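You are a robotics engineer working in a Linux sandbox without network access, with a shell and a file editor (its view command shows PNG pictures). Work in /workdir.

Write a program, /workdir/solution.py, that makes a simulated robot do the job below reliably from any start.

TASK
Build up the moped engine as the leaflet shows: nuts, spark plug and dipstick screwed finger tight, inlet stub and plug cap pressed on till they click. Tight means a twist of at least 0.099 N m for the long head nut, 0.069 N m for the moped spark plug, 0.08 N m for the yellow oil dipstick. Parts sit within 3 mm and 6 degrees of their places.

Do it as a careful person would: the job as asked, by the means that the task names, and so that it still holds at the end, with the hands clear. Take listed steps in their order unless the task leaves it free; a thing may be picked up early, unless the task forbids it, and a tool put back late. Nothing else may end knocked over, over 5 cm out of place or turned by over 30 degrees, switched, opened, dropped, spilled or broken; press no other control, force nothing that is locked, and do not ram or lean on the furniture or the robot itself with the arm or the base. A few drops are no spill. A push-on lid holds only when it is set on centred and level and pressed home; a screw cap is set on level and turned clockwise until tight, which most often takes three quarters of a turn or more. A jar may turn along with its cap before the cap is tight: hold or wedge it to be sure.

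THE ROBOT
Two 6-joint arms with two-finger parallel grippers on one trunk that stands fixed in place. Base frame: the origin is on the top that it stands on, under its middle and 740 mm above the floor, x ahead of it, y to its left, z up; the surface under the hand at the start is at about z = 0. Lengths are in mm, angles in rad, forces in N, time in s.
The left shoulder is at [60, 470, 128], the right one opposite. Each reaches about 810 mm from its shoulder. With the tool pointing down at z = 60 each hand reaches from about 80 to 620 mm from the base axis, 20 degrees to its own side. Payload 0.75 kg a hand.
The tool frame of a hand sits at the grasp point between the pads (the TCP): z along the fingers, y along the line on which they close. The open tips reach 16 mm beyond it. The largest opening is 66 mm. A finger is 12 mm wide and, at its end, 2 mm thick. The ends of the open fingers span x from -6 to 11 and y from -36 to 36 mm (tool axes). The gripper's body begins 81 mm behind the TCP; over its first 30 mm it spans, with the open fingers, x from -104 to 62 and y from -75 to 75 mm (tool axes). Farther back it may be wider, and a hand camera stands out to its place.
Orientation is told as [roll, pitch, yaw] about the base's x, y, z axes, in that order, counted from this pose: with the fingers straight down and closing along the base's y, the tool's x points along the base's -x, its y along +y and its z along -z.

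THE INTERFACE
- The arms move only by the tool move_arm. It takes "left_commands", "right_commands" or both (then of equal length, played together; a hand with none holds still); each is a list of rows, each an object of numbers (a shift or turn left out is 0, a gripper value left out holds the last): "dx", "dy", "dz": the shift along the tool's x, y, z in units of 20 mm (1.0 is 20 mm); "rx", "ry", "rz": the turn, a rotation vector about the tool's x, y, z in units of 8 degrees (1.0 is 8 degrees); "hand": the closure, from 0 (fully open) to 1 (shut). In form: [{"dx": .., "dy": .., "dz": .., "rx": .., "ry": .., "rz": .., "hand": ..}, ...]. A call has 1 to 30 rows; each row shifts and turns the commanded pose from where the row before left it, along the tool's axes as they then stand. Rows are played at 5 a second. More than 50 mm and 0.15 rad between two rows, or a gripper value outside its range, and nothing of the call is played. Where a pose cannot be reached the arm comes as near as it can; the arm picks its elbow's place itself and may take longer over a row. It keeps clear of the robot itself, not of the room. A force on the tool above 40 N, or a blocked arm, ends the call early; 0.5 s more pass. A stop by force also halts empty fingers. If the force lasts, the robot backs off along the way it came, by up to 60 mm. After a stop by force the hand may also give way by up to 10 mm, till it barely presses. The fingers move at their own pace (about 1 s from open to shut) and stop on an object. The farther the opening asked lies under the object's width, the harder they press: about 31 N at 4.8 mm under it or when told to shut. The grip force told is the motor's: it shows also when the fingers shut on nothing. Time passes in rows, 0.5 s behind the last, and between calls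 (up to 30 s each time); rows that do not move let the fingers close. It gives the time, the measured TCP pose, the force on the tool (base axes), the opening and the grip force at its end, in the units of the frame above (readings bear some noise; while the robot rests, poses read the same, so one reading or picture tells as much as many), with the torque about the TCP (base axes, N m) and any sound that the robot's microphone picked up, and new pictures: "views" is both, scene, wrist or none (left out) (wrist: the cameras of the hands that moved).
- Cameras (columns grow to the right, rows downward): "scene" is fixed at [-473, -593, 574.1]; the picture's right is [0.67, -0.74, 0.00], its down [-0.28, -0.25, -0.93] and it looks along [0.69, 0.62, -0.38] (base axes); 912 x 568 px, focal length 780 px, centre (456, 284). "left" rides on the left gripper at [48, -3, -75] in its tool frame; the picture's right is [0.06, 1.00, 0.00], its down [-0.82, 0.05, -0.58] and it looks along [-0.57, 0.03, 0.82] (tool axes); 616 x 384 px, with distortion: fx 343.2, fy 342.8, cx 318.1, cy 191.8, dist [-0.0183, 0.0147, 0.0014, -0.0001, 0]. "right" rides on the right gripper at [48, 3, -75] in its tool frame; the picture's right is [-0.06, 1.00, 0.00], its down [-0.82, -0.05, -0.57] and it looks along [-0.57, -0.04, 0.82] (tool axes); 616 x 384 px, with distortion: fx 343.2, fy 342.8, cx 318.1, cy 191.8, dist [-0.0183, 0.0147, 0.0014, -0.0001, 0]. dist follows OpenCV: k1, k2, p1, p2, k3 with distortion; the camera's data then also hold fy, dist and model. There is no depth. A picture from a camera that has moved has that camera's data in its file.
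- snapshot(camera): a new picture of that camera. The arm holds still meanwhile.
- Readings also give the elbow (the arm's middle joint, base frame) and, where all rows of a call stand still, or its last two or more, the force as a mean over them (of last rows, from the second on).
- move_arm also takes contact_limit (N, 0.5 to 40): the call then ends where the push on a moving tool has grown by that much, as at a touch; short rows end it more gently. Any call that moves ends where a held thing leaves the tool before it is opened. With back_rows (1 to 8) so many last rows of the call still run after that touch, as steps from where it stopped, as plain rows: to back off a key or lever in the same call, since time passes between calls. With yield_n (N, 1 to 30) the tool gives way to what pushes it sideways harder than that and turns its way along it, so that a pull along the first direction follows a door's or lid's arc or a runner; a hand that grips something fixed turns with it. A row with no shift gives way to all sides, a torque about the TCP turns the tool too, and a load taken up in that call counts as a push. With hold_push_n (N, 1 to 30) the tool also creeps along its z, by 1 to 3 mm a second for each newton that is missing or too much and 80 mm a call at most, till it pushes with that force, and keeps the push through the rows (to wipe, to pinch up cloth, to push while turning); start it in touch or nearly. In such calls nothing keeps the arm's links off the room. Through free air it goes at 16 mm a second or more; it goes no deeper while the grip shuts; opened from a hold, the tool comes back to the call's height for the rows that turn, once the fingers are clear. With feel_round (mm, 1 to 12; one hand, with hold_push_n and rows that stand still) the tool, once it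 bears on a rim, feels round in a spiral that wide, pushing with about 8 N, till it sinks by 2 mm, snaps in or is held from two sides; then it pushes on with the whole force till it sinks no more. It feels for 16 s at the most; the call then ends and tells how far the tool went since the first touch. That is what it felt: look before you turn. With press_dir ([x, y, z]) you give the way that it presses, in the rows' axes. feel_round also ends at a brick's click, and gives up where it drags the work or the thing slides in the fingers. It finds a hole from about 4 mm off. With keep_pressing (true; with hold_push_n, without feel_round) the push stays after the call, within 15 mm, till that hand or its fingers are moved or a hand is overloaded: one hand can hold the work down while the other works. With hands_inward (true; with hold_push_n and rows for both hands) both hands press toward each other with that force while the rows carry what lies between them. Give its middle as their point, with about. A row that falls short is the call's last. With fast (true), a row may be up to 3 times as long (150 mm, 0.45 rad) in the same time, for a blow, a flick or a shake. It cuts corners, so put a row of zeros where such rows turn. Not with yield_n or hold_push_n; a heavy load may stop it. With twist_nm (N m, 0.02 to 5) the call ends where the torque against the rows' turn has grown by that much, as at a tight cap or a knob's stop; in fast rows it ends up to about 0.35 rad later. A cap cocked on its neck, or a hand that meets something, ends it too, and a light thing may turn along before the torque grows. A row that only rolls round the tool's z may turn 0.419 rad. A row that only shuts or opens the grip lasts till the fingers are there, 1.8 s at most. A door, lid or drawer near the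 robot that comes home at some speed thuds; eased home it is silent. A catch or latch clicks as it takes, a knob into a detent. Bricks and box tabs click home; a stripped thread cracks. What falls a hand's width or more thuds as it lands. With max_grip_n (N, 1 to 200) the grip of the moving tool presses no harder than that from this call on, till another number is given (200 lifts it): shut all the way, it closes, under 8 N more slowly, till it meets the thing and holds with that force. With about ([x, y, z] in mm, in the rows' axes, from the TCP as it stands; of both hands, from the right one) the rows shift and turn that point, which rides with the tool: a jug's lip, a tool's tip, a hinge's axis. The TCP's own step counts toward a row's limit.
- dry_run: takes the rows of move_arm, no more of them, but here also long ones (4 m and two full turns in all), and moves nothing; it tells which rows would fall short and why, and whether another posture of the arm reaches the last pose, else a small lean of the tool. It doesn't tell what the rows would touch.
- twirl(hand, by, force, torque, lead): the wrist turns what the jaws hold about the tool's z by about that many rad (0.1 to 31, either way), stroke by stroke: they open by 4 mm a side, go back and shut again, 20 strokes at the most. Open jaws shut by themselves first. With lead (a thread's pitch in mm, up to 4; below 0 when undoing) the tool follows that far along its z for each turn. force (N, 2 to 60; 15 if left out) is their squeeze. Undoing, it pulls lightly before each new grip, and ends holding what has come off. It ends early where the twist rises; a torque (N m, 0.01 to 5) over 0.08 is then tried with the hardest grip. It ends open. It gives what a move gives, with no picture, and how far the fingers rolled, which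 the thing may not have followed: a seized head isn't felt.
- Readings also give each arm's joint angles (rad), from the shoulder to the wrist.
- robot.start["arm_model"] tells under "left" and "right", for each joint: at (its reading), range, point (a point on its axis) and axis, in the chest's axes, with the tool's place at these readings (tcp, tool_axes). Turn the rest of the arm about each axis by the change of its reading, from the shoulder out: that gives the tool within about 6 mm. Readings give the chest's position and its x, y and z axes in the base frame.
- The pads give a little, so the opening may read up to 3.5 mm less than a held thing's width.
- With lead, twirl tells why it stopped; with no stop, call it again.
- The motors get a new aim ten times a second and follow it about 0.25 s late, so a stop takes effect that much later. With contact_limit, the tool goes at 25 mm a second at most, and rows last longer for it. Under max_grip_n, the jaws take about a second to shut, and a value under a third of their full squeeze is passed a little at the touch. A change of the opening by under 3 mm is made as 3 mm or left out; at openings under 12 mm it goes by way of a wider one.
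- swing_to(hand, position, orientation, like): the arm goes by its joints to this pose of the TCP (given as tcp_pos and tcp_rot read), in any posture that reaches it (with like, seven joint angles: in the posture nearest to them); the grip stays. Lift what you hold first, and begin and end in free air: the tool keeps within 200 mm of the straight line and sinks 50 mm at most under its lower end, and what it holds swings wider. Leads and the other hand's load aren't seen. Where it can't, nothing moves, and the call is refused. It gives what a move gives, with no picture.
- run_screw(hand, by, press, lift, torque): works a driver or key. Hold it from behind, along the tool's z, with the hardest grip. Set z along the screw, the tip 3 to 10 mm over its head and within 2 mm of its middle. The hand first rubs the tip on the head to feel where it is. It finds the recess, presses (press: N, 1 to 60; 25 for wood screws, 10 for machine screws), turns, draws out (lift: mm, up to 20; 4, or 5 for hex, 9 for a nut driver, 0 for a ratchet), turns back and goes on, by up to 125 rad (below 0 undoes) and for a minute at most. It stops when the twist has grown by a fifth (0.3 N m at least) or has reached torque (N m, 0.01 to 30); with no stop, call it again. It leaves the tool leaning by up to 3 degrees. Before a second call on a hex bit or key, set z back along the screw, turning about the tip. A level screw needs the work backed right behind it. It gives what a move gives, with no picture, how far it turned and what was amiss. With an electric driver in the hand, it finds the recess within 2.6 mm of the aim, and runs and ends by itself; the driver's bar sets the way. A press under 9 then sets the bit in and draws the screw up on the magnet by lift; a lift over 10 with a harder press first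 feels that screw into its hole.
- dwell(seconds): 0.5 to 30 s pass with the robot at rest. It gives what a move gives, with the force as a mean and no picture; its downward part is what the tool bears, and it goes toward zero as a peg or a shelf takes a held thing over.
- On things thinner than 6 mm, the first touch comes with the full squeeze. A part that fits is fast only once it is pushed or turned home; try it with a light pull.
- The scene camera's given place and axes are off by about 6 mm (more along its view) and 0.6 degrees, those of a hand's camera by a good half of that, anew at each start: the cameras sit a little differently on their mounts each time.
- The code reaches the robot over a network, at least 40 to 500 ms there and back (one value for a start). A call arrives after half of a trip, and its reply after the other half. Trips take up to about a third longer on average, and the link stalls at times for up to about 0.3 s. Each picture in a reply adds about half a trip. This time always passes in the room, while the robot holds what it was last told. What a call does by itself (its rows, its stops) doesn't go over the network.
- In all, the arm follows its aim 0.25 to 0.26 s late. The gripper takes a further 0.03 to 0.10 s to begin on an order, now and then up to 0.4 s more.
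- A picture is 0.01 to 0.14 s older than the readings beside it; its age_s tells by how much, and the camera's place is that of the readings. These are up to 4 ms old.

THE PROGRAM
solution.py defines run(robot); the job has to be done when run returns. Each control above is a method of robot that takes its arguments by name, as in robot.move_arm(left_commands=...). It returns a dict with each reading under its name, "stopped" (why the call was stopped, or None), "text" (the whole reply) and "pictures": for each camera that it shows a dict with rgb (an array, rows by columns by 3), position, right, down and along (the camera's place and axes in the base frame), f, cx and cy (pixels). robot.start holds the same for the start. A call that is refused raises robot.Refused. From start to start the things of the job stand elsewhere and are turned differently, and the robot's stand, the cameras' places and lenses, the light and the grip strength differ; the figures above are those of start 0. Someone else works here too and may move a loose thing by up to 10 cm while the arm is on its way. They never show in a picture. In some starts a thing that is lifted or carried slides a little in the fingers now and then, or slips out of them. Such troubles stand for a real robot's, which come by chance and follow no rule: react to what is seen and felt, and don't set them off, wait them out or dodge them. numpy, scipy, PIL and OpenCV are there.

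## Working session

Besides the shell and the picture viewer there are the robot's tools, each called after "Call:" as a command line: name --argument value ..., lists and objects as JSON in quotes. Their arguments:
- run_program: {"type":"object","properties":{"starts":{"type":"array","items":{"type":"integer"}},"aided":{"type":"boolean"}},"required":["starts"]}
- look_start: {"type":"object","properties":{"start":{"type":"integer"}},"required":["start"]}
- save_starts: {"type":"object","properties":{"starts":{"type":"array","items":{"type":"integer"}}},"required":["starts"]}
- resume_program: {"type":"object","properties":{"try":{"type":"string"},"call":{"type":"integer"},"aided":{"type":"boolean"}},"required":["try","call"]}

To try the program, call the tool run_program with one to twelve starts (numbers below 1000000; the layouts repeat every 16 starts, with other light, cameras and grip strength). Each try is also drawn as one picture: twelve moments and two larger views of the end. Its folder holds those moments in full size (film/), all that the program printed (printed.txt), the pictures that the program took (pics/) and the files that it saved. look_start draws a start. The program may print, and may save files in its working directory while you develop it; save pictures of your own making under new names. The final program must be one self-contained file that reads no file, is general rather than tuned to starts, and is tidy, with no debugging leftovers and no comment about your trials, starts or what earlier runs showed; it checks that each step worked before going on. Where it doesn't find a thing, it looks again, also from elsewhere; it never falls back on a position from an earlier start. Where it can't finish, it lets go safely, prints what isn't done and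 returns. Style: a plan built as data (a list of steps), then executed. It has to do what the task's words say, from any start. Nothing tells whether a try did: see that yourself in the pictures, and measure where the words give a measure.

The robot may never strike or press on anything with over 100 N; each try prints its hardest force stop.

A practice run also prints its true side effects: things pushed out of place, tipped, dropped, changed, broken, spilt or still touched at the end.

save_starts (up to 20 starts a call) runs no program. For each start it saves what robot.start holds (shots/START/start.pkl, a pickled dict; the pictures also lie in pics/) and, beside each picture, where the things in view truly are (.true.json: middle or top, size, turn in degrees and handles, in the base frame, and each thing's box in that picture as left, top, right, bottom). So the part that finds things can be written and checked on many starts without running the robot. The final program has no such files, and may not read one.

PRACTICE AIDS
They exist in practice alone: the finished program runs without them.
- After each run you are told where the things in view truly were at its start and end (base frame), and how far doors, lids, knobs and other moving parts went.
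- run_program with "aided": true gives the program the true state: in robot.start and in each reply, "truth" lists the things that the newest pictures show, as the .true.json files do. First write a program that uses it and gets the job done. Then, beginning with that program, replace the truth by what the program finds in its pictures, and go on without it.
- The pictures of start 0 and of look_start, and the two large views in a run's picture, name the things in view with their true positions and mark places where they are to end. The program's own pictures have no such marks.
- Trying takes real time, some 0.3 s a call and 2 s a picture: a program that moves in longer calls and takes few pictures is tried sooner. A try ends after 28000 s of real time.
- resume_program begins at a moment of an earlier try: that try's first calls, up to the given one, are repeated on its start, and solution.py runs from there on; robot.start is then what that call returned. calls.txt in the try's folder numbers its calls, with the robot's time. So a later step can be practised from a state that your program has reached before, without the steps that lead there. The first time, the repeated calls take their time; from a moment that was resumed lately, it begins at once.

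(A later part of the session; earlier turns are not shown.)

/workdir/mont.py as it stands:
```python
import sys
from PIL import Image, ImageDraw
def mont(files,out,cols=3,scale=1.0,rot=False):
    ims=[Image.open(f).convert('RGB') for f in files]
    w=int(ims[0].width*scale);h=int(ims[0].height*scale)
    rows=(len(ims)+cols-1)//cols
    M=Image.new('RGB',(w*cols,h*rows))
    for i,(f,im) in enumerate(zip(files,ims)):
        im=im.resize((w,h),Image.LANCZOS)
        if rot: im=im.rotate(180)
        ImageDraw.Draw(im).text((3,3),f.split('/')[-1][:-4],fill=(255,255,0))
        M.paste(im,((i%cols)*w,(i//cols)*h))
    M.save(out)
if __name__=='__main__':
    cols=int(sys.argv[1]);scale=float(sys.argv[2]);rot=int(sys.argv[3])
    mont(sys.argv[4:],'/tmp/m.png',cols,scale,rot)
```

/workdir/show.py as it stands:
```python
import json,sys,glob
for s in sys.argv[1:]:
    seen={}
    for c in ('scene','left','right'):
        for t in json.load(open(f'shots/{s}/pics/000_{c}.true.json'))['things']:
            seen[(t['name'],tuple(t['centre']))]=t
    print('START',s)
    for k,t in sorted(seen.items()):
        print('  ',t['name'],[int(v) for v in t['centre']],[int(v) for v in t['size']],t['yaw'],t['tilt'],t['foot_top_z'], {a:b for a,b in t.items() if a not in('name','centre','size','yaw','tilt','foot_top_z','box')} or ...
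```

View /tmp/m.png

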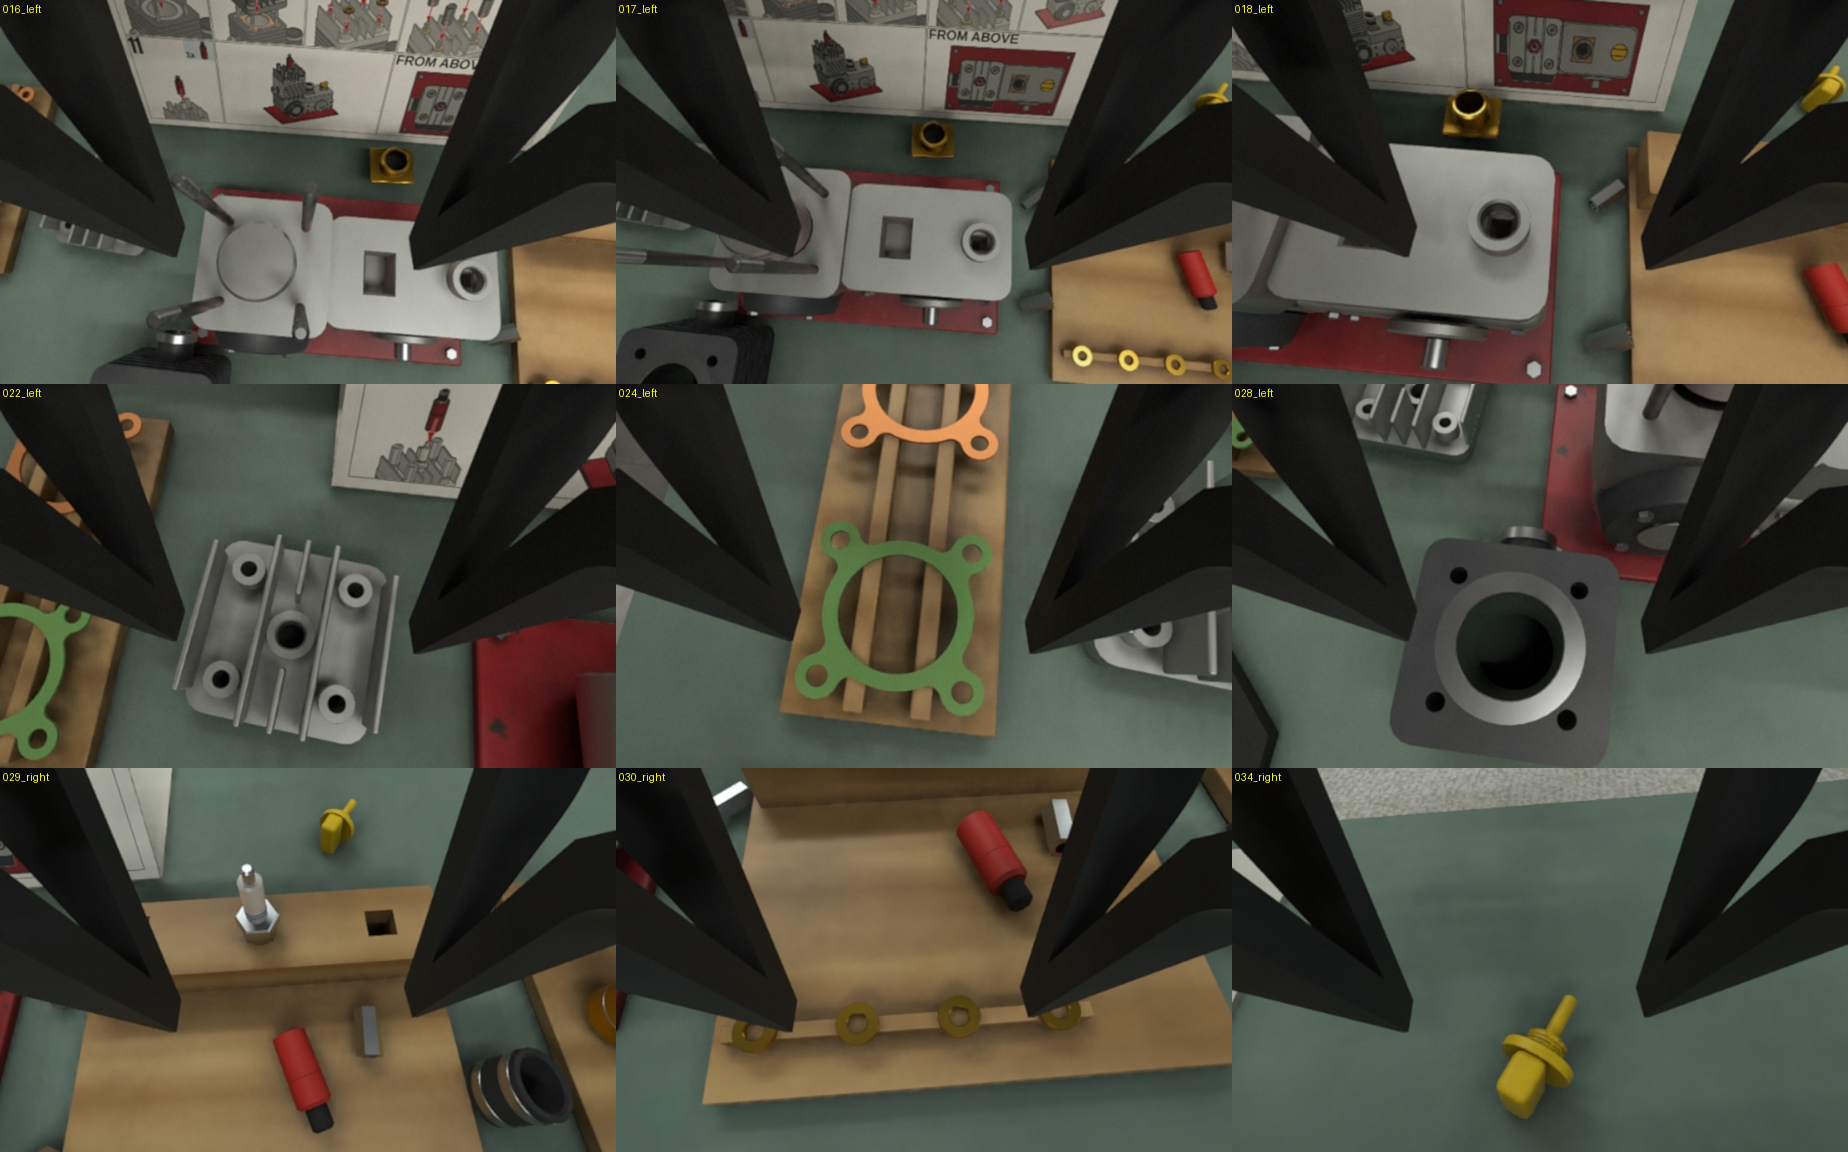

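View /workdir/runs/003_start0/film.png

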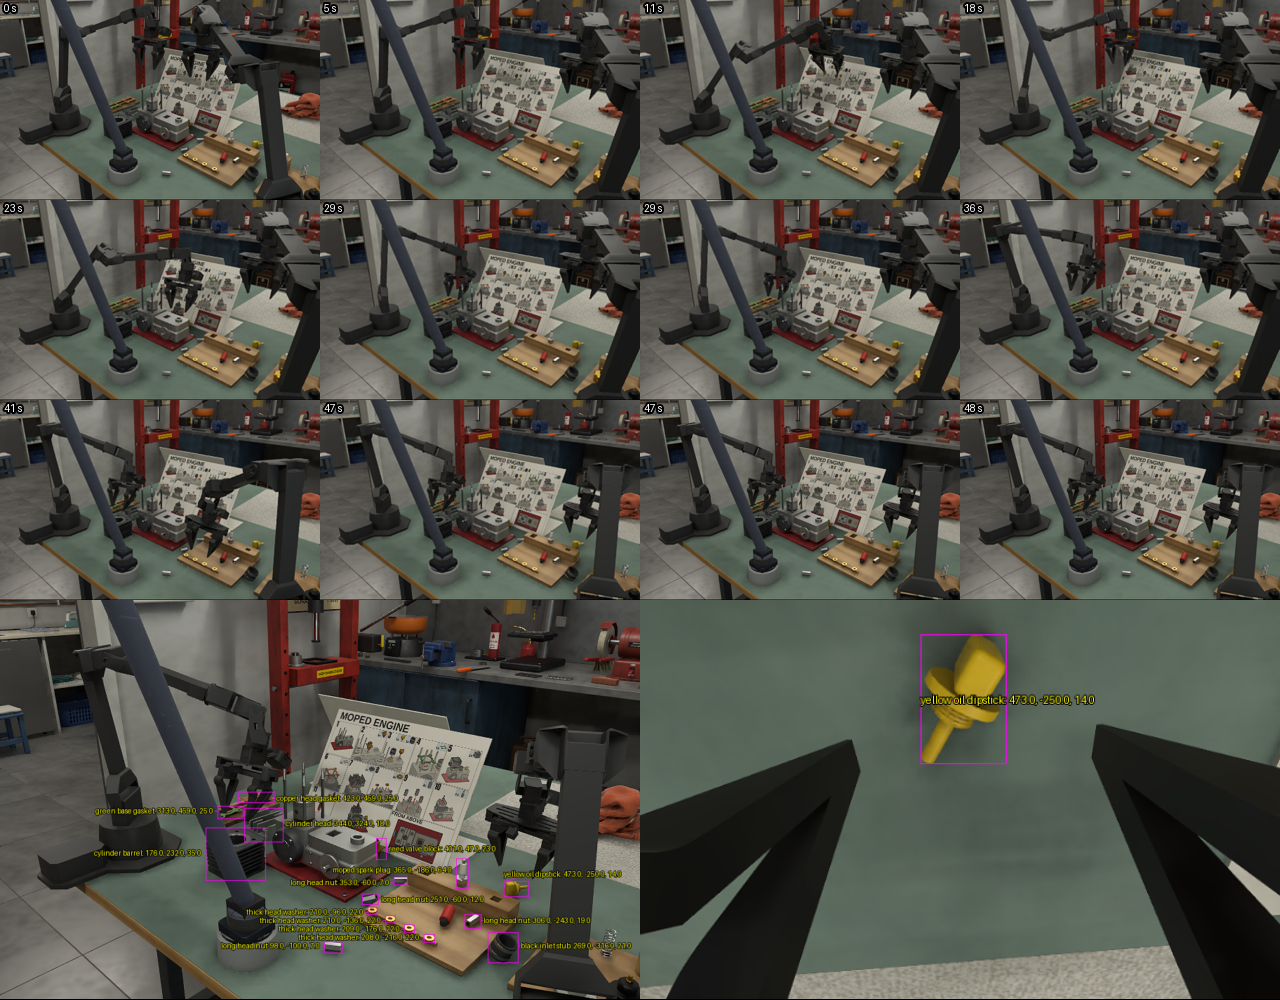

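```bash
cd /workdir; which gcc cc g++ clang; python3 -c "
import cv2,scipy,numpy;print(cv2.__version__,scipy.__version__,numpy.__version__,hasattr(cv2,'SIFT_create'))
import importlib
for m in ('matplotlib','numba','sklearn','torch','skimage'):
    print(m,importlib.util.find_spec(m) is not None)
"; lscpu | grep -E 'Model name|Flags' | cut -c1-200
cat > dev.py <<'E'
import numpy as np, pickle, os
from scipy.spatial.transform import Rotation as Rot
R0=np.diag([-1.,1,-1])
def rot(rpy): return Rot.from_euler('xyz',rpy).as_matrix()@R0
def rotd(r,p,y): return rot(np.radians([r,p,y]))
def Ry(a): c,s=np.cos(a),np.sin(a); return np.array([[c,0,s],[0,1,0],[-s,0,c]])
def Rz(a): c,s=np.cos(a),np.sin(a); return np.array([[c,-s,0],[s,c,0],[0,0,1]])
def Rx(a): c,s=np.cos(a),np.sin(a); return np.array([[1,0,0],[0,c,-s],[0,s,c]])
SH={'left':np.array([60,470,128.]),'right':np.array([60,-470,128.])}
def q6(h,j):
    q=np.array(j,float)[[0,1,3,4,5,6]]
    if h=='left': q=q*[-1,1,1,-1,1,-1]
    return q
def fk(h,q):
    R=Rz(q[0])@Ry(q[1]); p=SH[h]+R@[59.55,0,300]
    R=R@Ry(q[2]); p=p+R@[0,0,300]
    R=R@Rz(q[3])@Ry(q[4])@Rz(q[5])
    return p+R@[0,0,199.8],R
def ik(h,p,R,q):
    q=np.array(q,float)
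    for it in range(20):
        p0,Ra=fk(h,q)
        e=np.r_[p-p0,Rot.from_matrix(R@Ra.T).as_rotvec()*300]
        if np.abs(e).max()<1e-3: break
        J=np.zeros((6,6))
        for i in range(6):
            d=q.copy(); d[i]+=1e-5; p1,Rb=fk(h,d)
            J[:,i]=np.r_[p1-p0,Rot.from_matrix(Rb@Ra.T).as_rotvec()*300]/1e-5
        dq=np.linalg.solve(J.T@J+1e-3*np.eye(6),J.T@e)
        q+=dq*min(1,0.4/np.abs(dq).max())
    return q
class Dev:
    def __init__(s,robot):
        s.robot=robot; s.st=dict(robot.start); s.log=[('start',{},dict(robot.start),None)]
        s.cmd={h:s.pose(h) for h in SH}
    def pose(s,h): return np.array(s.st[h+'_tcp_pos']),rot(s.st[h+'_tcp_rot'])
    def call(s,name,**kw):
        r=getattr(s.robot,name)(**kw); s.st.update(r); s.log.append((name,kw,r,dict(s.cmd))); return r
    def rows(s,h,p,R,hand=None,step=30,n=None):
        p0,Ra=s.cmd[h]; p=np.array(p,float)
        rv=Rot.from_matrix(Ra.T@R).as_rotvec()
        n=n or int(max(1,np.ceil(np.linalg.norm(p-p0)/step),np.ceil(np.linalg.norm(rv)/0.14)))
        rows=[]
        for i in range(n):
            Ri=Ra@Rot.from_rotvec(rv*i/n).as_matrix()
            d=Ri.T@(p-p0)/n/20; w=np.degrees(rv/n)/8
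            r=dict(dx=d[0],dy=d[1],dz=d[2],rx=w[0],ry=w[1],rz=w[2])
            if hand is not None: r['hand']=hand
            rows.append({k:float(v) for k,v in r.items()})
        s.cmd[h]=(p,R); return rows
    def go(s,h,p,R=None,hand=None,step=30,still=0,**kw):
        R=s.cmd[h][1] if R is None else R
        rows=s.rows(h,p,R,hand,step)+[dict(dx=0.)]*still
        return s.play(h,rows,**kw)
    def play(s,h,rows,**kw):
        while len(rows)>30:
            s.call('move_arm',**{h+'_commands':rows[:30]}); rows=rows[30:]
        return s.call('move_arm',**{h+'_commands':rows},**kw)
    def rep(s,h,tag=''):
        p,R=s.cmd[h]; q,Rq=s.pose(h); j=q6(h,s.st[h+'_joint angles'])
        dq=ik(h,q,Rq,j)-ik(h,p,R,j)
        print(tag,h[0],'t%.1f'%s.st['clock'],'cmd',np.round(p,1),'err',np.round(q-p,1),'dq',np.round(dq*1000,1),'F',s.st[h+'_ft_force'],s.st['stopped'] or '')
    def save(s): pickle.dump(s.log,open('log.pkl','wb'))
E
cat > solution.py <<'E'
import sys; sys.path.insert(0,'/workdir')
from dev import *
def run(robot):
    np.set_printoptions(suppress=True,linewidth=200)
    D=Dev(robot); h='left'
    D.go('right',[280,-300,300],rotd(0,0,0))
    P=np.array([290,130,260.])
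    D.go(h,P,rotd(0,0,0)); D.rep(h)
    for i in range(4): D.go(h,P); D.rep(h,'zero')
    for i in range(2): D.call('dwell',seconds=2); D.rep(h,'dwell')
    for ax in range(3):
        for k in [2,4,6,8,10,12,10,8,6,4,2,0,-2,-4,0]:
            D.go(h,P+np.eye(3)[ax]*k); D.rep(h,'ax%d'%ax)
    for k in range(3):
        D.go(h,P+[0,0,40*(-1)**k+40]+np.array([30,30,0])*(-1)**k); D.rep(h,'away')
        D.go(h,P,still=3); D.rep(h,'back')
    D.save()
E
```

```text
4.12.0 1.16.1 2.3.5 True
matplotlib False
numba False
sklearn False
torch False
skimage Falsewhich: no gcc in (/usr/local/sbin:/usr/local/bin:/usr/sbin:/usr/bin:/sbin:/bin)
which: no cc in (/usr/local/sbin:/usr/local/bin:/usr/sbin:/usr/bin:/sbin:/bin)
which: no g++ in (/usr/local/sbin:/usr/local/bin:/usr/sbin:/usr/bin:/sbin:/bin)
which: no clang in (/usr/local/sbin:/usr/local/bin:/usr/sbin:/usr/bin:/sbin:/bin)
bash: lscpu: command not found
```

Call:
run_program --starts '[0]'

```text
start 0: the program ran to its end; ended at 69 s after 59 calls; force stops 0; side effects: none; picture: runs/004_start0/film.png
truly, at the start (base frame, mm): green base gasket middle [313.0, 459.0, 25.0], turned -90.0 degrees; cylinder barrel middle [176.0, 232.0, 35.0], turned 179.0 degrees; copper head gasket middle [423.0, 459.0, 25.0], turned -90.0 degrees; cylinder head middle [344.0, 324.0, 18.0], turned -95.0 degrees; thick head washer middle [210.0, -96.0, 22.0], turned -91.0 degrees; thick head washer middle [210.0, -136.0, 22.0], turned -91.0 degrees; thick head washer middle [209.0, -176.0, 22.0], turned -91.0 degrees; thick head washer middle [208.0, -216.0, 22.0], turned -91.0 degrees; reed valve block middle [401.0, 47.0, 23.0], turned -178.0 degrees; long head nut middle [306.0, -243.0, 19.0], turned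 69.0 degrees; long head nut middle [353.0, -60.0, 7.0], turned 41.0 degrees; long head nut middle [251.0, -60.0, 12.0], turned 89.0 degrees; long head nut middle [98.0, -100.0, 7.0], turned 29.0 degrees; black inlet stub middle [269.0, -316.0, 21.0], turned 55.0 degrees; yellow oil dipstick middle [473.0, -250.0, 14.0], turned -34.0 degrees; moped spark plug middle [365.0, -186.0, 64.0], turned -91.0 degrees
truly, at the end (base frame, mm): green base gasket middle [313.0, 459.0, 25.0], turned -90.0 degrees; cylinder barrel middle [176.0, 232.0, 35.0], turned 179.0 degrees; copper head gasket middle [423.0, 459.0, 25.0], turned -90.0 degrees; cylinder head middle [344.0, 324.0, 18.0], turned -95.0 degrees; thick head washer middle [210.0, -96.0, 22.0], turned -91.0 degrees; thick head washer middle [210.0, -136.0, 22.0], turned -91.0 degrees; thick head washer middle [209.0, -176.0, 22.0], turned -91.0 degrees; thick head washer middle [208.0, -216.0, 22.0], turned -91.0 degrees; reed valve block middle [401.0, 47.0, 23.0], turned -178.0 degrees; long head nut middle [306.0, -243.0, 19.0], turned 69.0 degrees; long head nut middle [353.0, -60.0, 7.0], turned 41.0 degrees; long head nut middle [251.0, -60.0, 12.0], turned 89.0 degrees; long head nut middle [98.0, -100.0, 7.0], turned 29.0 degrees; black inlet stub middle [269.0, -316.0, 21.0], turned 55.0 degrees; yellow oil dipstick middle [473.0, -250.0, 14.0], turned -34.0 degrees; moped spark plug middle [365.0, -186.0, 64.0], turned -91.0 degrees
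 -3.9  2.1 -1.4  5.2  8.4] F [-1.9, 3.4, -3.0] 
ax1 l t43.4 cmd [290. 130. 260.] err [ 1.5 -0.8  0.1] dq [  3.4   9.1 -13.   -3.    8.4   2.9] F [1.2, -2.2, 1.3] 
ax2 l t44.3 cmd [290. 130. 262.] err [ 1.4 -0.7 -2.1] dq [ 3.3  7.2 -2.9 -3.   0.2  2.8] F [1.7, -1.0, 1.1] 
ax2 l t45.4 cmd [290. 130. 264.] err [ 0.4  1.1 -3.4] dq [ 4.3  5.5  3.9 -4.1  4.2  3.6] F [-1.6, 1.4, -1.7] 
ax2 l t46.4 cmd [290. 130. 266.] err [ 0.7  0.8 -1.6] dq [ 3.9  4.  -0.1 -3.   4.2  3.4] F [-1.8, 1.3, -2.0] 
ax2 l t47.4 cmd [290. 130. 268.] err [ 0.1  0.9 -2.2] dq [ 2.3  3.2  3.  -1.9  3.5  2. ] F [-1.6, 1.4, -1.6] 
ax2 l t48.4 cmd [290. 130. 270.] err [-0.2  1.6 -1.8] dq [ 2.7  0.6  5.4 -1.9  3.8  2.3] F [-2.2, 3.2, -1.9] 
ax2 l t49.4 cmd [290. 130. 272.] err [-0.2  1.6 -0.5] dq [ 3.8 -1.   3.1 -4.2  4.3  2.9] F [-1.8, 2.3, -2.2] 
ax2 l t50.4 cmd [290. 130. 270.] err [0.6 0.6 1.3] dq [ 3.2  1.7 -6.8 -2.5  6.8  2.7] F [0.8, -1.3, 0.9] 
ax2 l t51.4 cmd [290. 130. 268.] err [ 1.1 -0.6  2.7] dq [  2.8   3.2 -13.6  -2.9   6.3   4.2] F [1.2, -0.5, 1.2] 
ax2 l t52.4 cmd [290. 130. 266.] err [ 1.4 -0.7  2.4] dq [  2.7   5.1 -15.2  -1.7   7.7   4.4] F [1.4, -1.7, 1.0] 
ax2 l t53.4 cmd [290. 130. 264.] err [ 1.2 -0.5  0.2] dq [ 2.9  5.6 -8.4 -2.5  4.6  4.5] F [0.9, -2.8, 2.1] 
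ax2 l t54.4 cmd [290. 130. 262.] err [ 1.3 -0.5  0.2] dq [ 3.1  5.8 -8.7 -2.5  4.6  4.7] F [1.9, -2.0, 2.3] 
ax2 l t55.4 cmd [290. 130. 260.] err [ 1.5 -1.1  0. ] dq [  2.7   7.9 -11.   -2.5   4.8   4.3] F [1.1, -1.8, 1.3] 
ax2 l t56.4 cmd [290. 130. 258.] err [ 1.6 -0.9  0. ] dq [  3.4   9.6 -13.3  -3.    8.2   5. ] F [1.7, -2.7, 1.3] 
ax2 l t57.4 cmd [290. 130. 256.] err [ 1.8 -1.6 -0.1] dq [  2.6  10.  -13.5  -2.5   5.2   4.3] F [1.3, -2.4, 1.6] 
ax2 l t58.5 cmd [290. 130. 260.] err [ 0.7  0.3 -3.8] dq [ 3.   7.7  2.2 -2.4  2.6  4.6] F [-0.4, 1.6, -1.2] 
away l t60.2 cmd [320. 160. 340.] err [-2.7  1.4 -1.3] dq [ -1.4 -14.6  27.   -3.4  -9.8  -1. ] F [-2.9, 2.8, -2.9] 
back l t62.5 cmd [290. 130. 260.] err [ 3.7 -0.7 -7.1] dq [ 8.9 15.   3.1 -5.1 -6.1 10.2] F [3.0, -3.2, 1.3] 
away l t63.6 cmd [260. 100. 260.] err [ 0.4  3.1 -0.4] dq [ 6.5 -8.2 13.  -4.4 -2.4 10.7] F [-2.4, 4.1, -1.3] 
back l t65.4 cmd [290. 130. 260.] err [ 0.6 -0.4 -3.6] dq [ 2.4  8.5  0.3 -3.6  2.   1.8] F [2.0, -4.2, 1.3] 
away l t67.0 cmd [320. 160. 340.] err [-2.2  1.3  0.6] dq [ 0.  -9.4 12.  -4.9 -1.6 -2.2] F [-3.1, 3.2, -2.9] 
back l t69.2 cmd [290. 130. 260.] err [ 3.8 -0.5 -5.4] dq [ 9.9 14.3 -1.6 -6.3 -2.3 11. ] F [2.2, -4.1, 1.6]
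```

```bash
cd /workdir; head -38 runs/004_start0/printed.txt
```

```text
 l t3.6 cmd [290. 130. 260.] err [-2.9 -0.4  5.4] dq [-6.6 -7.9 -7.3  0.3  6.6 -6.5] F [-0.4, -1.5, 1.8] 
zero l t4.7 cmd [290. 130. 260.] err [-2.9 -0.9  4.4] dq [-6.7 -8.2 -3.5 -0.9  1.4 -4.8] F [0.4, 0.0, 0.7] 
zero l t5.7 cmd [290. 130. 260.] err [-2.8 -0.9  4.2] dq [-5.7 -7.3 -4.1 -2.6  2.2 -4.1] F [0.1, -0.1, 0.7] 
zero l t6.7 cmd [290. 130. 260.] err [-2.8 -0.8  4. ] dq [-5.5 -7.7 -2.8 -2.6  1.4 -3.9] F [-0.5, -0.8, 1.3] 
zero l t7.7 cmd [290. 130. 260.] err [-2.7 -0.7  3.9] dq [-5.7 -6.7 -3.9 -1.4  3.1 -4. ] F [-0.9, -0.6, 0.8] 
dwell l t10.5 cmd [290. 130. 260.] err [-2.6 -0.6  3.5] dq [-4.6 -6.2 -3.3 -3.1  3.1 -3.1] F [0.1, -0.2, 0.7] 
dwell l t13.2 cmd [290. 130. 260.] err [-2.6 -0.5  3.1] dq [-5.4 -5.9 -2.3 -1.1  2.9 -3.6] F [-0.3, -0.7, 1.4] 
ax0 l t14.2 cmd [292. 130. 260.] err [-3.5 -0.3  1.7] dq [-6.4 -7.9  5.2 -2.3 -0.6 -2.7] F [-3.2, 1.9, -1.8] 
ax0 l t15.2 cmd [294. 130. 260.] err [-3.9 -0.3  0. ] dq [-6.6 -5.7  7.9 -3.3  0.  -4.2] F [-2.7, 3.5, -2.9] 
ax0 l t16.2 cmd [296. 130. 260.] err [-3.6  0.3  0.2] dq [-5.7 -5.6  7.2 -2.2  2.4 -3.1] F [-2.4, 3.4, -2.0] 
ax0 l t17.2 cmd [298. 130. 260.] err [-3.1  0.4  0.1] dq [-4.6 -5.   6.6 -2.2  2.3 -1.9] F [-3.0, 2.0, -2.8] 
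ax0 l t18.2 cmd [300. 130. 260.] err [-3.7  0.1  0.3] dq [-6.1 -5.2  6.4 -2.2  2.8 -3.5] F [-3.1, 3.6, -2.3] 
ax0 l t19.3 cmd [302. 130. 260.] err [-3.5  1.2 -0.3] dq [-4.5 -8.1 12.4 -1.5  0.4 -1.7] F [-2.7, 3.5, -1.5] 
ax0 l t20.2 cmd [300. 130. 260.] err [-1.4  1.1 -0.2] dq [-0.2 -3.7  5.8 -2.1  1.8  2.4] F [-1.7, 1.4, -2.5] 
ax0 l t21.2 cmd [298. 130. 260.] err [ 0.7  1.  -0.2] dq [ 3.8  1.3 -1.1 -2.1  3.8  6.4] F [-0.5, -0.2, 0.1] 
ax0 l t22.3 cmd [296. 130. 260.] err [ 2.8  0.8 -0.2] dq [ 8.2  5.3 -6.7 -3.3  3.7 11.7] F [0.9, -1.0, 0.7] 
ax0 l t23.3 cmd [294. 130. 260.] err [ 3.9  0.1 -1.7] dq [ 8.9 10.1 -8.4 -2.2  2.2  8.6] F [2.1, -1.7, 1.6] 
ax0 l t24.3 cmd [292. 130. 260.] err [ 3.8 -0.5 -4. ] dq [ 7.7 14.7 -7.  -1.8  2.   7.5] F [3.3, -3.0, 1.6] 
ax0 l t25.3 cmd [290. 130. 260.] err [ 4.  -0.4 -4.6] dq [ 8.3 14.4 -4.5 -1.8 -0.2  8.1] F [3.3, -2.6, 1.5] 
ax0 l t26.3 cmd [288. 130. 260.] err [ 3.8 -0.5 -3.9] dq [ 7.9 14.6 -7.1 -1.9  2.2  7.6] F [3.0, -3.3, 2.2] 
ax0 l t27.3 cmd [286. 130. 260.] err [ 4.2 -1.1 -3.7] dq [ 8.5 16.1 -9.8 -3.   1.8  8. ] F [2.1, -2.7, 2.1] 
ax0 l t28.3 cmd [290. 130. 260.] err [ 0.1 -1.  -3.6] dq [ 0.3  7.3  2.1 -3.  -1.3 -0.2] F [1.0, -0.9, -0.1] 
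ax1 l t29.3 cmd [290. 132. 260.] err [ 0.1 -3.  -3.5] dq [-2.4 13.6 -7.  -3.   1.5 -2.9] F [-0.6, -1.0, 0.3] 
ax1 l t30.3 cmd [290. 134. 260.] err [-0.3 -4.5 -3.7] dq [ -5.9  18.5 -13.   -1.9   4.3  -2.2] F [2.8, -4.4, 1.5] 
ax1 l t31.3 cmd [290. 136. 260.] err [ 0.2 -3.4 -3. ] dq [ -3.4  16.4 -12.5  -1.8   5.8   0.3] F [1.6, -4.3, 1.7] 
ax1 l t32.3 cmd [290. 138. 260.] err [-0.3 -2.9 -3.4] dq [-3.8 13.6 -7.1 -1.8  3.2 -0. ] F [1.8, -3.6, 2.7] 
ax1 l t33.3 cmd [290. 140. 260.] err [-0.7 -4.2 -3.6] dq [ -6.5  16.5 -10.4  -1.8   3.6  -2.7] F [1.7, -4.2, 2.0] 
ax1 l t34.4 cmd [290. 142. 260.] err [-1.2 -3.8 -3.8] dq [-6.2 14.9 -7.4 -3.4  3.4 -2.6] F [1.9, -4.1, 1.8] 
ax1 l t35.3 cmd [290. 140. 260.] err [-1.3 -1.5 -3.8] dq [-3.7  9.   0.6 -2.3  2.9  0. ] F [-0.9, -0.5, -0.8] 
ax1 l t36.3 cmd [290. 138. 260.] err [-1.1  0.6 -3. ] dq [-0.3  3.5  5.4 -2.3  3.6  3.4] F [-0.7, 0.4, -1.2] 
ax1 l t37.4 cmd [290. 136. 260.] err [-0.6  1.8  0.5] dq [ 2.2 -4.6  4.6 -1.9  2.5  5.9] F [-2.6, 2.6, -2.1] 
ax1 l t38.4 cmd [290. 134. 260.] err [ 0.3  2.6 -0.3] dq [ 5.2 -5.6  8.7 -1.9 -0.6  8.9] F [-1.7, 3.0, -2.8] 
ax1 l t39.4 cmd [290. 132. 260.] err [1.2 3.2 0.2] dq [ 8.1 -6.   7.5 -2.5  0.1  7.7] F [-1.6, 3.0, -1.5] 
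ax1 l t40.4 cmd [290. 130. 260.] err [1.7 3.  0.7] dq [ 8.8 -4.   3.2 -2.5  2.5  8.4] F [-0.9, 3.4, -2.4] 
ax1 l t41.4 cmd [290. 128. 260.] err [1.  3.9 0.6] dq [ 8.5 -8.4  9.7 -2.5  0.4  8.1] F [-2.0, 2.9, -2.8] 
ax1 l t42.3 cmd [290. 126. 260.] err [1.7 3.4 1. ] dq [ 8.7 -3.9  2.1 -1.4  5.2  8.4] F [-1.9, 3.4, -3.0] 
ax1 l t43.4 cmd [290. 130. 260.] err [ 1.5 -0.8  0.1] dq [  3.4   9.1 -13.   -3.    8.4   2.9] F [1.2, -2.2, 1.3] 
ax2 l t44.3 cmd [290. 130. 262.] err [ 1.4 -0.7 -2.1] dq [ 3.3  7.2 -2.9 -3.   0.2  2.8] F [1.7, -1.0, 1.1] 
```

```bash
cd /workdir
cat > solution.py <<'E'
import sys; sys.path.insert(0,'/workdir')
from dev import *
LO=np.array([-3,-1.75,0.1,-2.9,-1.75,-2.9]);HI=np.array([3,1.17,3,2.9,2.15,2.9])
def run(robot):
    np.set_printoptions(suppress=True,linewidth=200)
    D=Dev(robot); rng=np.random.default_rng(1)
    home={'left':[280,420,300],'right':[280,-400,300]}
    for h in home: D.go(h,home[h],rotd(0,0,0))
    for h,N in (('left',50),('right',30)):
        sg=1 if h=='left' else -1
        k=0
        while k<N:
            p=np.array([rng.uniform(170,380),sg*rng.uniform(-30,400),rng.uniform(250,330)])
            if h=='right' and p[1]<-150: p[2]=rng.uniform(170,300)
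            tgt=np.array([rng.uniform(300,520),rng.uniform(-100,200),rng.uniform(0,150)])
            d=tgt-p; yaw=np.degrees(np.arctan2(d[1],d[0]))+rng.uniform(-15,15)
            if abs(yaw)>95: continue
            pit=35-np.degrees(np.arctan2(np.hypot(d[0],d[1]),-d[2]+70))+rng.uniform(-8,8)
            R=rotd(rng.uniform(-15,15),pit,yaw)
            q0=q6(h,D.st[h+'_joint angles']); q=ik(h,p,R,q0); p1,R1=fk(h,q)
            if np.linalg.norm(p1-p)>0.1 or (q<LO).any() or (q>HI).any() or q[4]<0.4: continue
            hand=[0,0,0.5,1][k%4]
            D.go(h,p,R,hand=hand,still=3,views='wrist'); D.rep(h,str(k))
            k+=1
            if k%5==0:
                for s in (1,-1):
                    qq=q+s*np.array([1,1,1,1,1,1])*0.06
                    D.go(h,*fk(h,qq)); D.go(h,p,R,still=3,views='wrist'); D.rep(h,'rep')
        D.go(h,home[h],rotd(0,0,0))
    D.save()
E
```

```text
(no output)
```

Call:
run_program --starts '[0]' --aided true

```text
start 0: the program ran to its end; ended at 353 s after 148 calls; force stops 0; side effects: none; picture: runs/005_start0/film.png
truly, at the start (base frame, mm): green base gasket middle [313.0, 459.0, 25.0], turned -90.0 degrees; cylinder barrel middle [176.0, 232.0, 35.0], turned 179.0 degrees; copper head gasket middle [423.0, 459.0, 25.0], turned -90.0 degrees; cylinder head middle [344.0, 324.0, 18.0], turned -95.0 degrees; thick head washer middle [210.0, -96.0, 22.0], turned -91.0 degrees; thick head washer middle [210.0, -136.0, 22.0], turned -91.0 degrees; thick head washer middle [209.0, -176.0, 22.0], turned -91.0 degrees; thick head washer middle [208.0, -216.0, 22.0], turned -91.0 degrees; reed valve block middle [401.0, 47.0, 23.0], turned -178.0 degrees; long head nut middle [306.0, -243.0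, 19.0], turned 69.0 degrees; long head nut middle [353.0, -60.0, 7.0], turned 41.0 degrees; long head nut middle [251.0, -60.0, 12.0], turned 89.0 degrees; long head nut middle [98.0, -100.0, 7.0], turned 29.0 degrees; black inlet stub middle [269.0, -316.0, 21.0], turned 55.0 degrees; yellow oil dipstick middle [473.0, -250.0, 14.0], turned -34.0 degrees; moped spark plug middle [365.0, -186.0, 64.0], turned -91.0 degrees
truly, at the end (base frame, mm): green base gasket middle [313.0, 459.0, 25.0], turned -90.0 degrees; cylinder barrel middle [176.0, 232.0, 35.0], turned 179.0 degrees; copper head gasket middle [423.0, 459.0, 25.0], turned -90.0 degrees; cylinder head middle [344.0, 324.0, 18.0], turned -95.0 degrees; thick head washer middle [210.0, -96.0, 22.0], turned -91.0 degrees; thick head washer middle [210.0, -136.0, 22.0], turned -91.0 degrees; thick head washer middle [209.0, -176.0, 22.0], turned -91.0 degrees; thick head washer middle [208.0, -216.0, 22.0], turned -91.0 degrees; reed valve block middle [401.0, 47.0, 23.0], turned -178.0 degrees; long head nut middle [306.0, -243.0, 19.0], turned 69.0 degrees; long head nut middle [353.0, -60.0, 7.0], turned 41.0 degrees; long head nut middle [251.0, -60.0, 12.0], turned 89.0 degrees; long head nut middle [98.0, -100.0, 7.0], turned 29.0 degrees; black inlet stub middle [269.0, -316.0, 21.0], turned 55.0 degrees; yellow oil dipstick middle [473.0, -250.0, 14.0], turned -34.0 degrees; moped spark plug middle [365.0, -186.0, 64.0], turned -91.0 degrees
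cmd [ 198.1 -316.6  198. ] err [ 2.3 -0.3  2.6] dq [-32.8  -1.3  -3.5  30.9  -3.8 -42.9] F [1.2, 1.6, 2.1] 
16 r t295.1 cmd [ 322.5 -296.2  285.1] err [-3.3 -2.3 -4.7] dq [-19.1 -10.6  23.3  29.8  -1.9 -23.8] F [-1.8, -0.4, -2.2] 
17 r t297.4 cmd [ 319.  -336.5  196.1] err [-2.1  1.2  2.2] dq [ -4.7  -8.    2.3  16.9   6.5 -11.4] F [-0.2, 0.7, 1.6] 
18 r t301.2 cmd [179.9 -75.2 267.4] err [ 2.3 -3.2  1.1] dq [ -7.1  -5.8   3.1  -1.3   5.4 -12.1] F [-0.4, -3.4, -2.8] 
19 r t304.2 cmd [ 268.4 -239.8  197.6] err [-0.4  1.8  0. ] dq [ 1.2  4.  -1.  10.2 -0.5 -2.2] F [2.0, 1.8, 1.1] 
rep r t307.3 cmd [ 268.4 -239.8  197.6] err [-4.6  0.2 -6.2] dq [ 1.8  4.2 15.2 14.1  3.9 -2.2] F [0.3, -0.1, -2.3] 
rep r t310.5 cmd [ 268.4 -239.8  197.6] err [ 1.2 -2.2  4.8] dq [-13.4 -12.7  -1.7   8.9   4.9 -10.2] F [1.6, -0.1, 1.5] 
20 r t313.0 cmd [ 342.5 -325.8  294.9] err [-4.7 -3.2 -1.2] dq [-18.5 -12.5  17.7  20.4   9.2  -8.7] F [-2.1, -0.7, -0.4] 
21 r t316.3 cmd [ 211.  -106.   328.7] err [ 1.2 -5.9 -0.5] dq [-10.2 -17.9  21.9   5.8  -4.3 -13.1] F [0.1, -2.7, -2.4] 
22 r t319.0 cmd [ 355.  -113.6  287. ] err [ 0.1 -2.2 -0. ] dq [-5.7 -7.7 14.7  5.9 -3.   2.6] F [-4.5, -4.6, -3.2] 
23 r t321.6 cmd [ 299.4 -190.1  186.9] err [ 1.5  3.1 -1.5] dq [  1.3  16.8 -12.9   5.8   5.8   3.4] F [2.2, 3.4, 0.5] 
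24 r t324.5 cmd [ 379.8 -380.1  209.7] err [-3.8  1.9 -1.5] dq [-1.4 -0.1 10.5 11.5 10.3 -3.3] F [-1.7, -0.2, -0.4] 
rep r t327.6 cmd [ 379.8 -380.1  209.7] err [-4.7  0.4 -7.4] dq [-9.4 11.2 21.4 16.8 11.4 -8.8] F [0.3, -0.4, -0.8] 
rep r t330.8 cmd [ 379.8 -380.1  209.7] err [ 0.2 -5.   1. ] dq [-20.9   1.7  -1.4   8.2  12.3 -23.3] F [0.2, 0.4, 1.0] 
25 r t333.8 cmd [ 265.4 -228.4  207.1] err [-1.4 -3.2 -3.1] dq [-12.7  -6.   15.6  14.8  -0.6 -15. ] F [1.2, 0.3, -0.5] 
26 r t336.5 cmd [343.9 -94.5 269.1] err [-1.  -1.7 -0.5] dq [-2.6 -6.1 11.6  4.5 -1.3 -5.4] F [-3.4, -4.5, -1.4] 
27 r t339.6 cmd [ 245.2 -295.7  293.6] err [ 0.8 -1.2 -1.3] dq [-11.9   1.9   5.    8.1   2.1 -11.1] F [0.8, 1.2, 1.1] 
28 r t342.0 cmd [ 173.9 -342.2  240.5] err [ 0.2 -2.2  1. ] dq [-66.6  -8.9   4.8  44.1  18.1 -60.4] F [0.3, -0.4, 1.9] 
29 r t344.1 cmd [ 219.2 -277.6  257.7] err [-0.5 -4.5 -5.2] dq [-23.8 -16.   25.5  19.5 -12.2 -26. ] F [-0.6, -1.8, -3.2] 
rep r t347.2 cmd [ 219.2 -277.6  257.7] err [-2.8 -1.5 -4.3] dq [-1.3 -5.1 13.7  9.7  1.2 -0.1] F [-0.2, -0.3, -1.5] 
rep r t350.4 cmd [ 219.2 -277.6  257.7] err [-1.4 -1.4  2.4] dq [ -0.8 -14.5   3.6   3.1  -2.6   0.7] F [0.8, 0.1, 1.4]
```

```bash
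cd /workdir; cd runs/005_start0/pics; python3 /workdir/mont.py 4 0.7 1 $(ls *_left.png | sed -n 2,13p)
```

```text
(no output)
```

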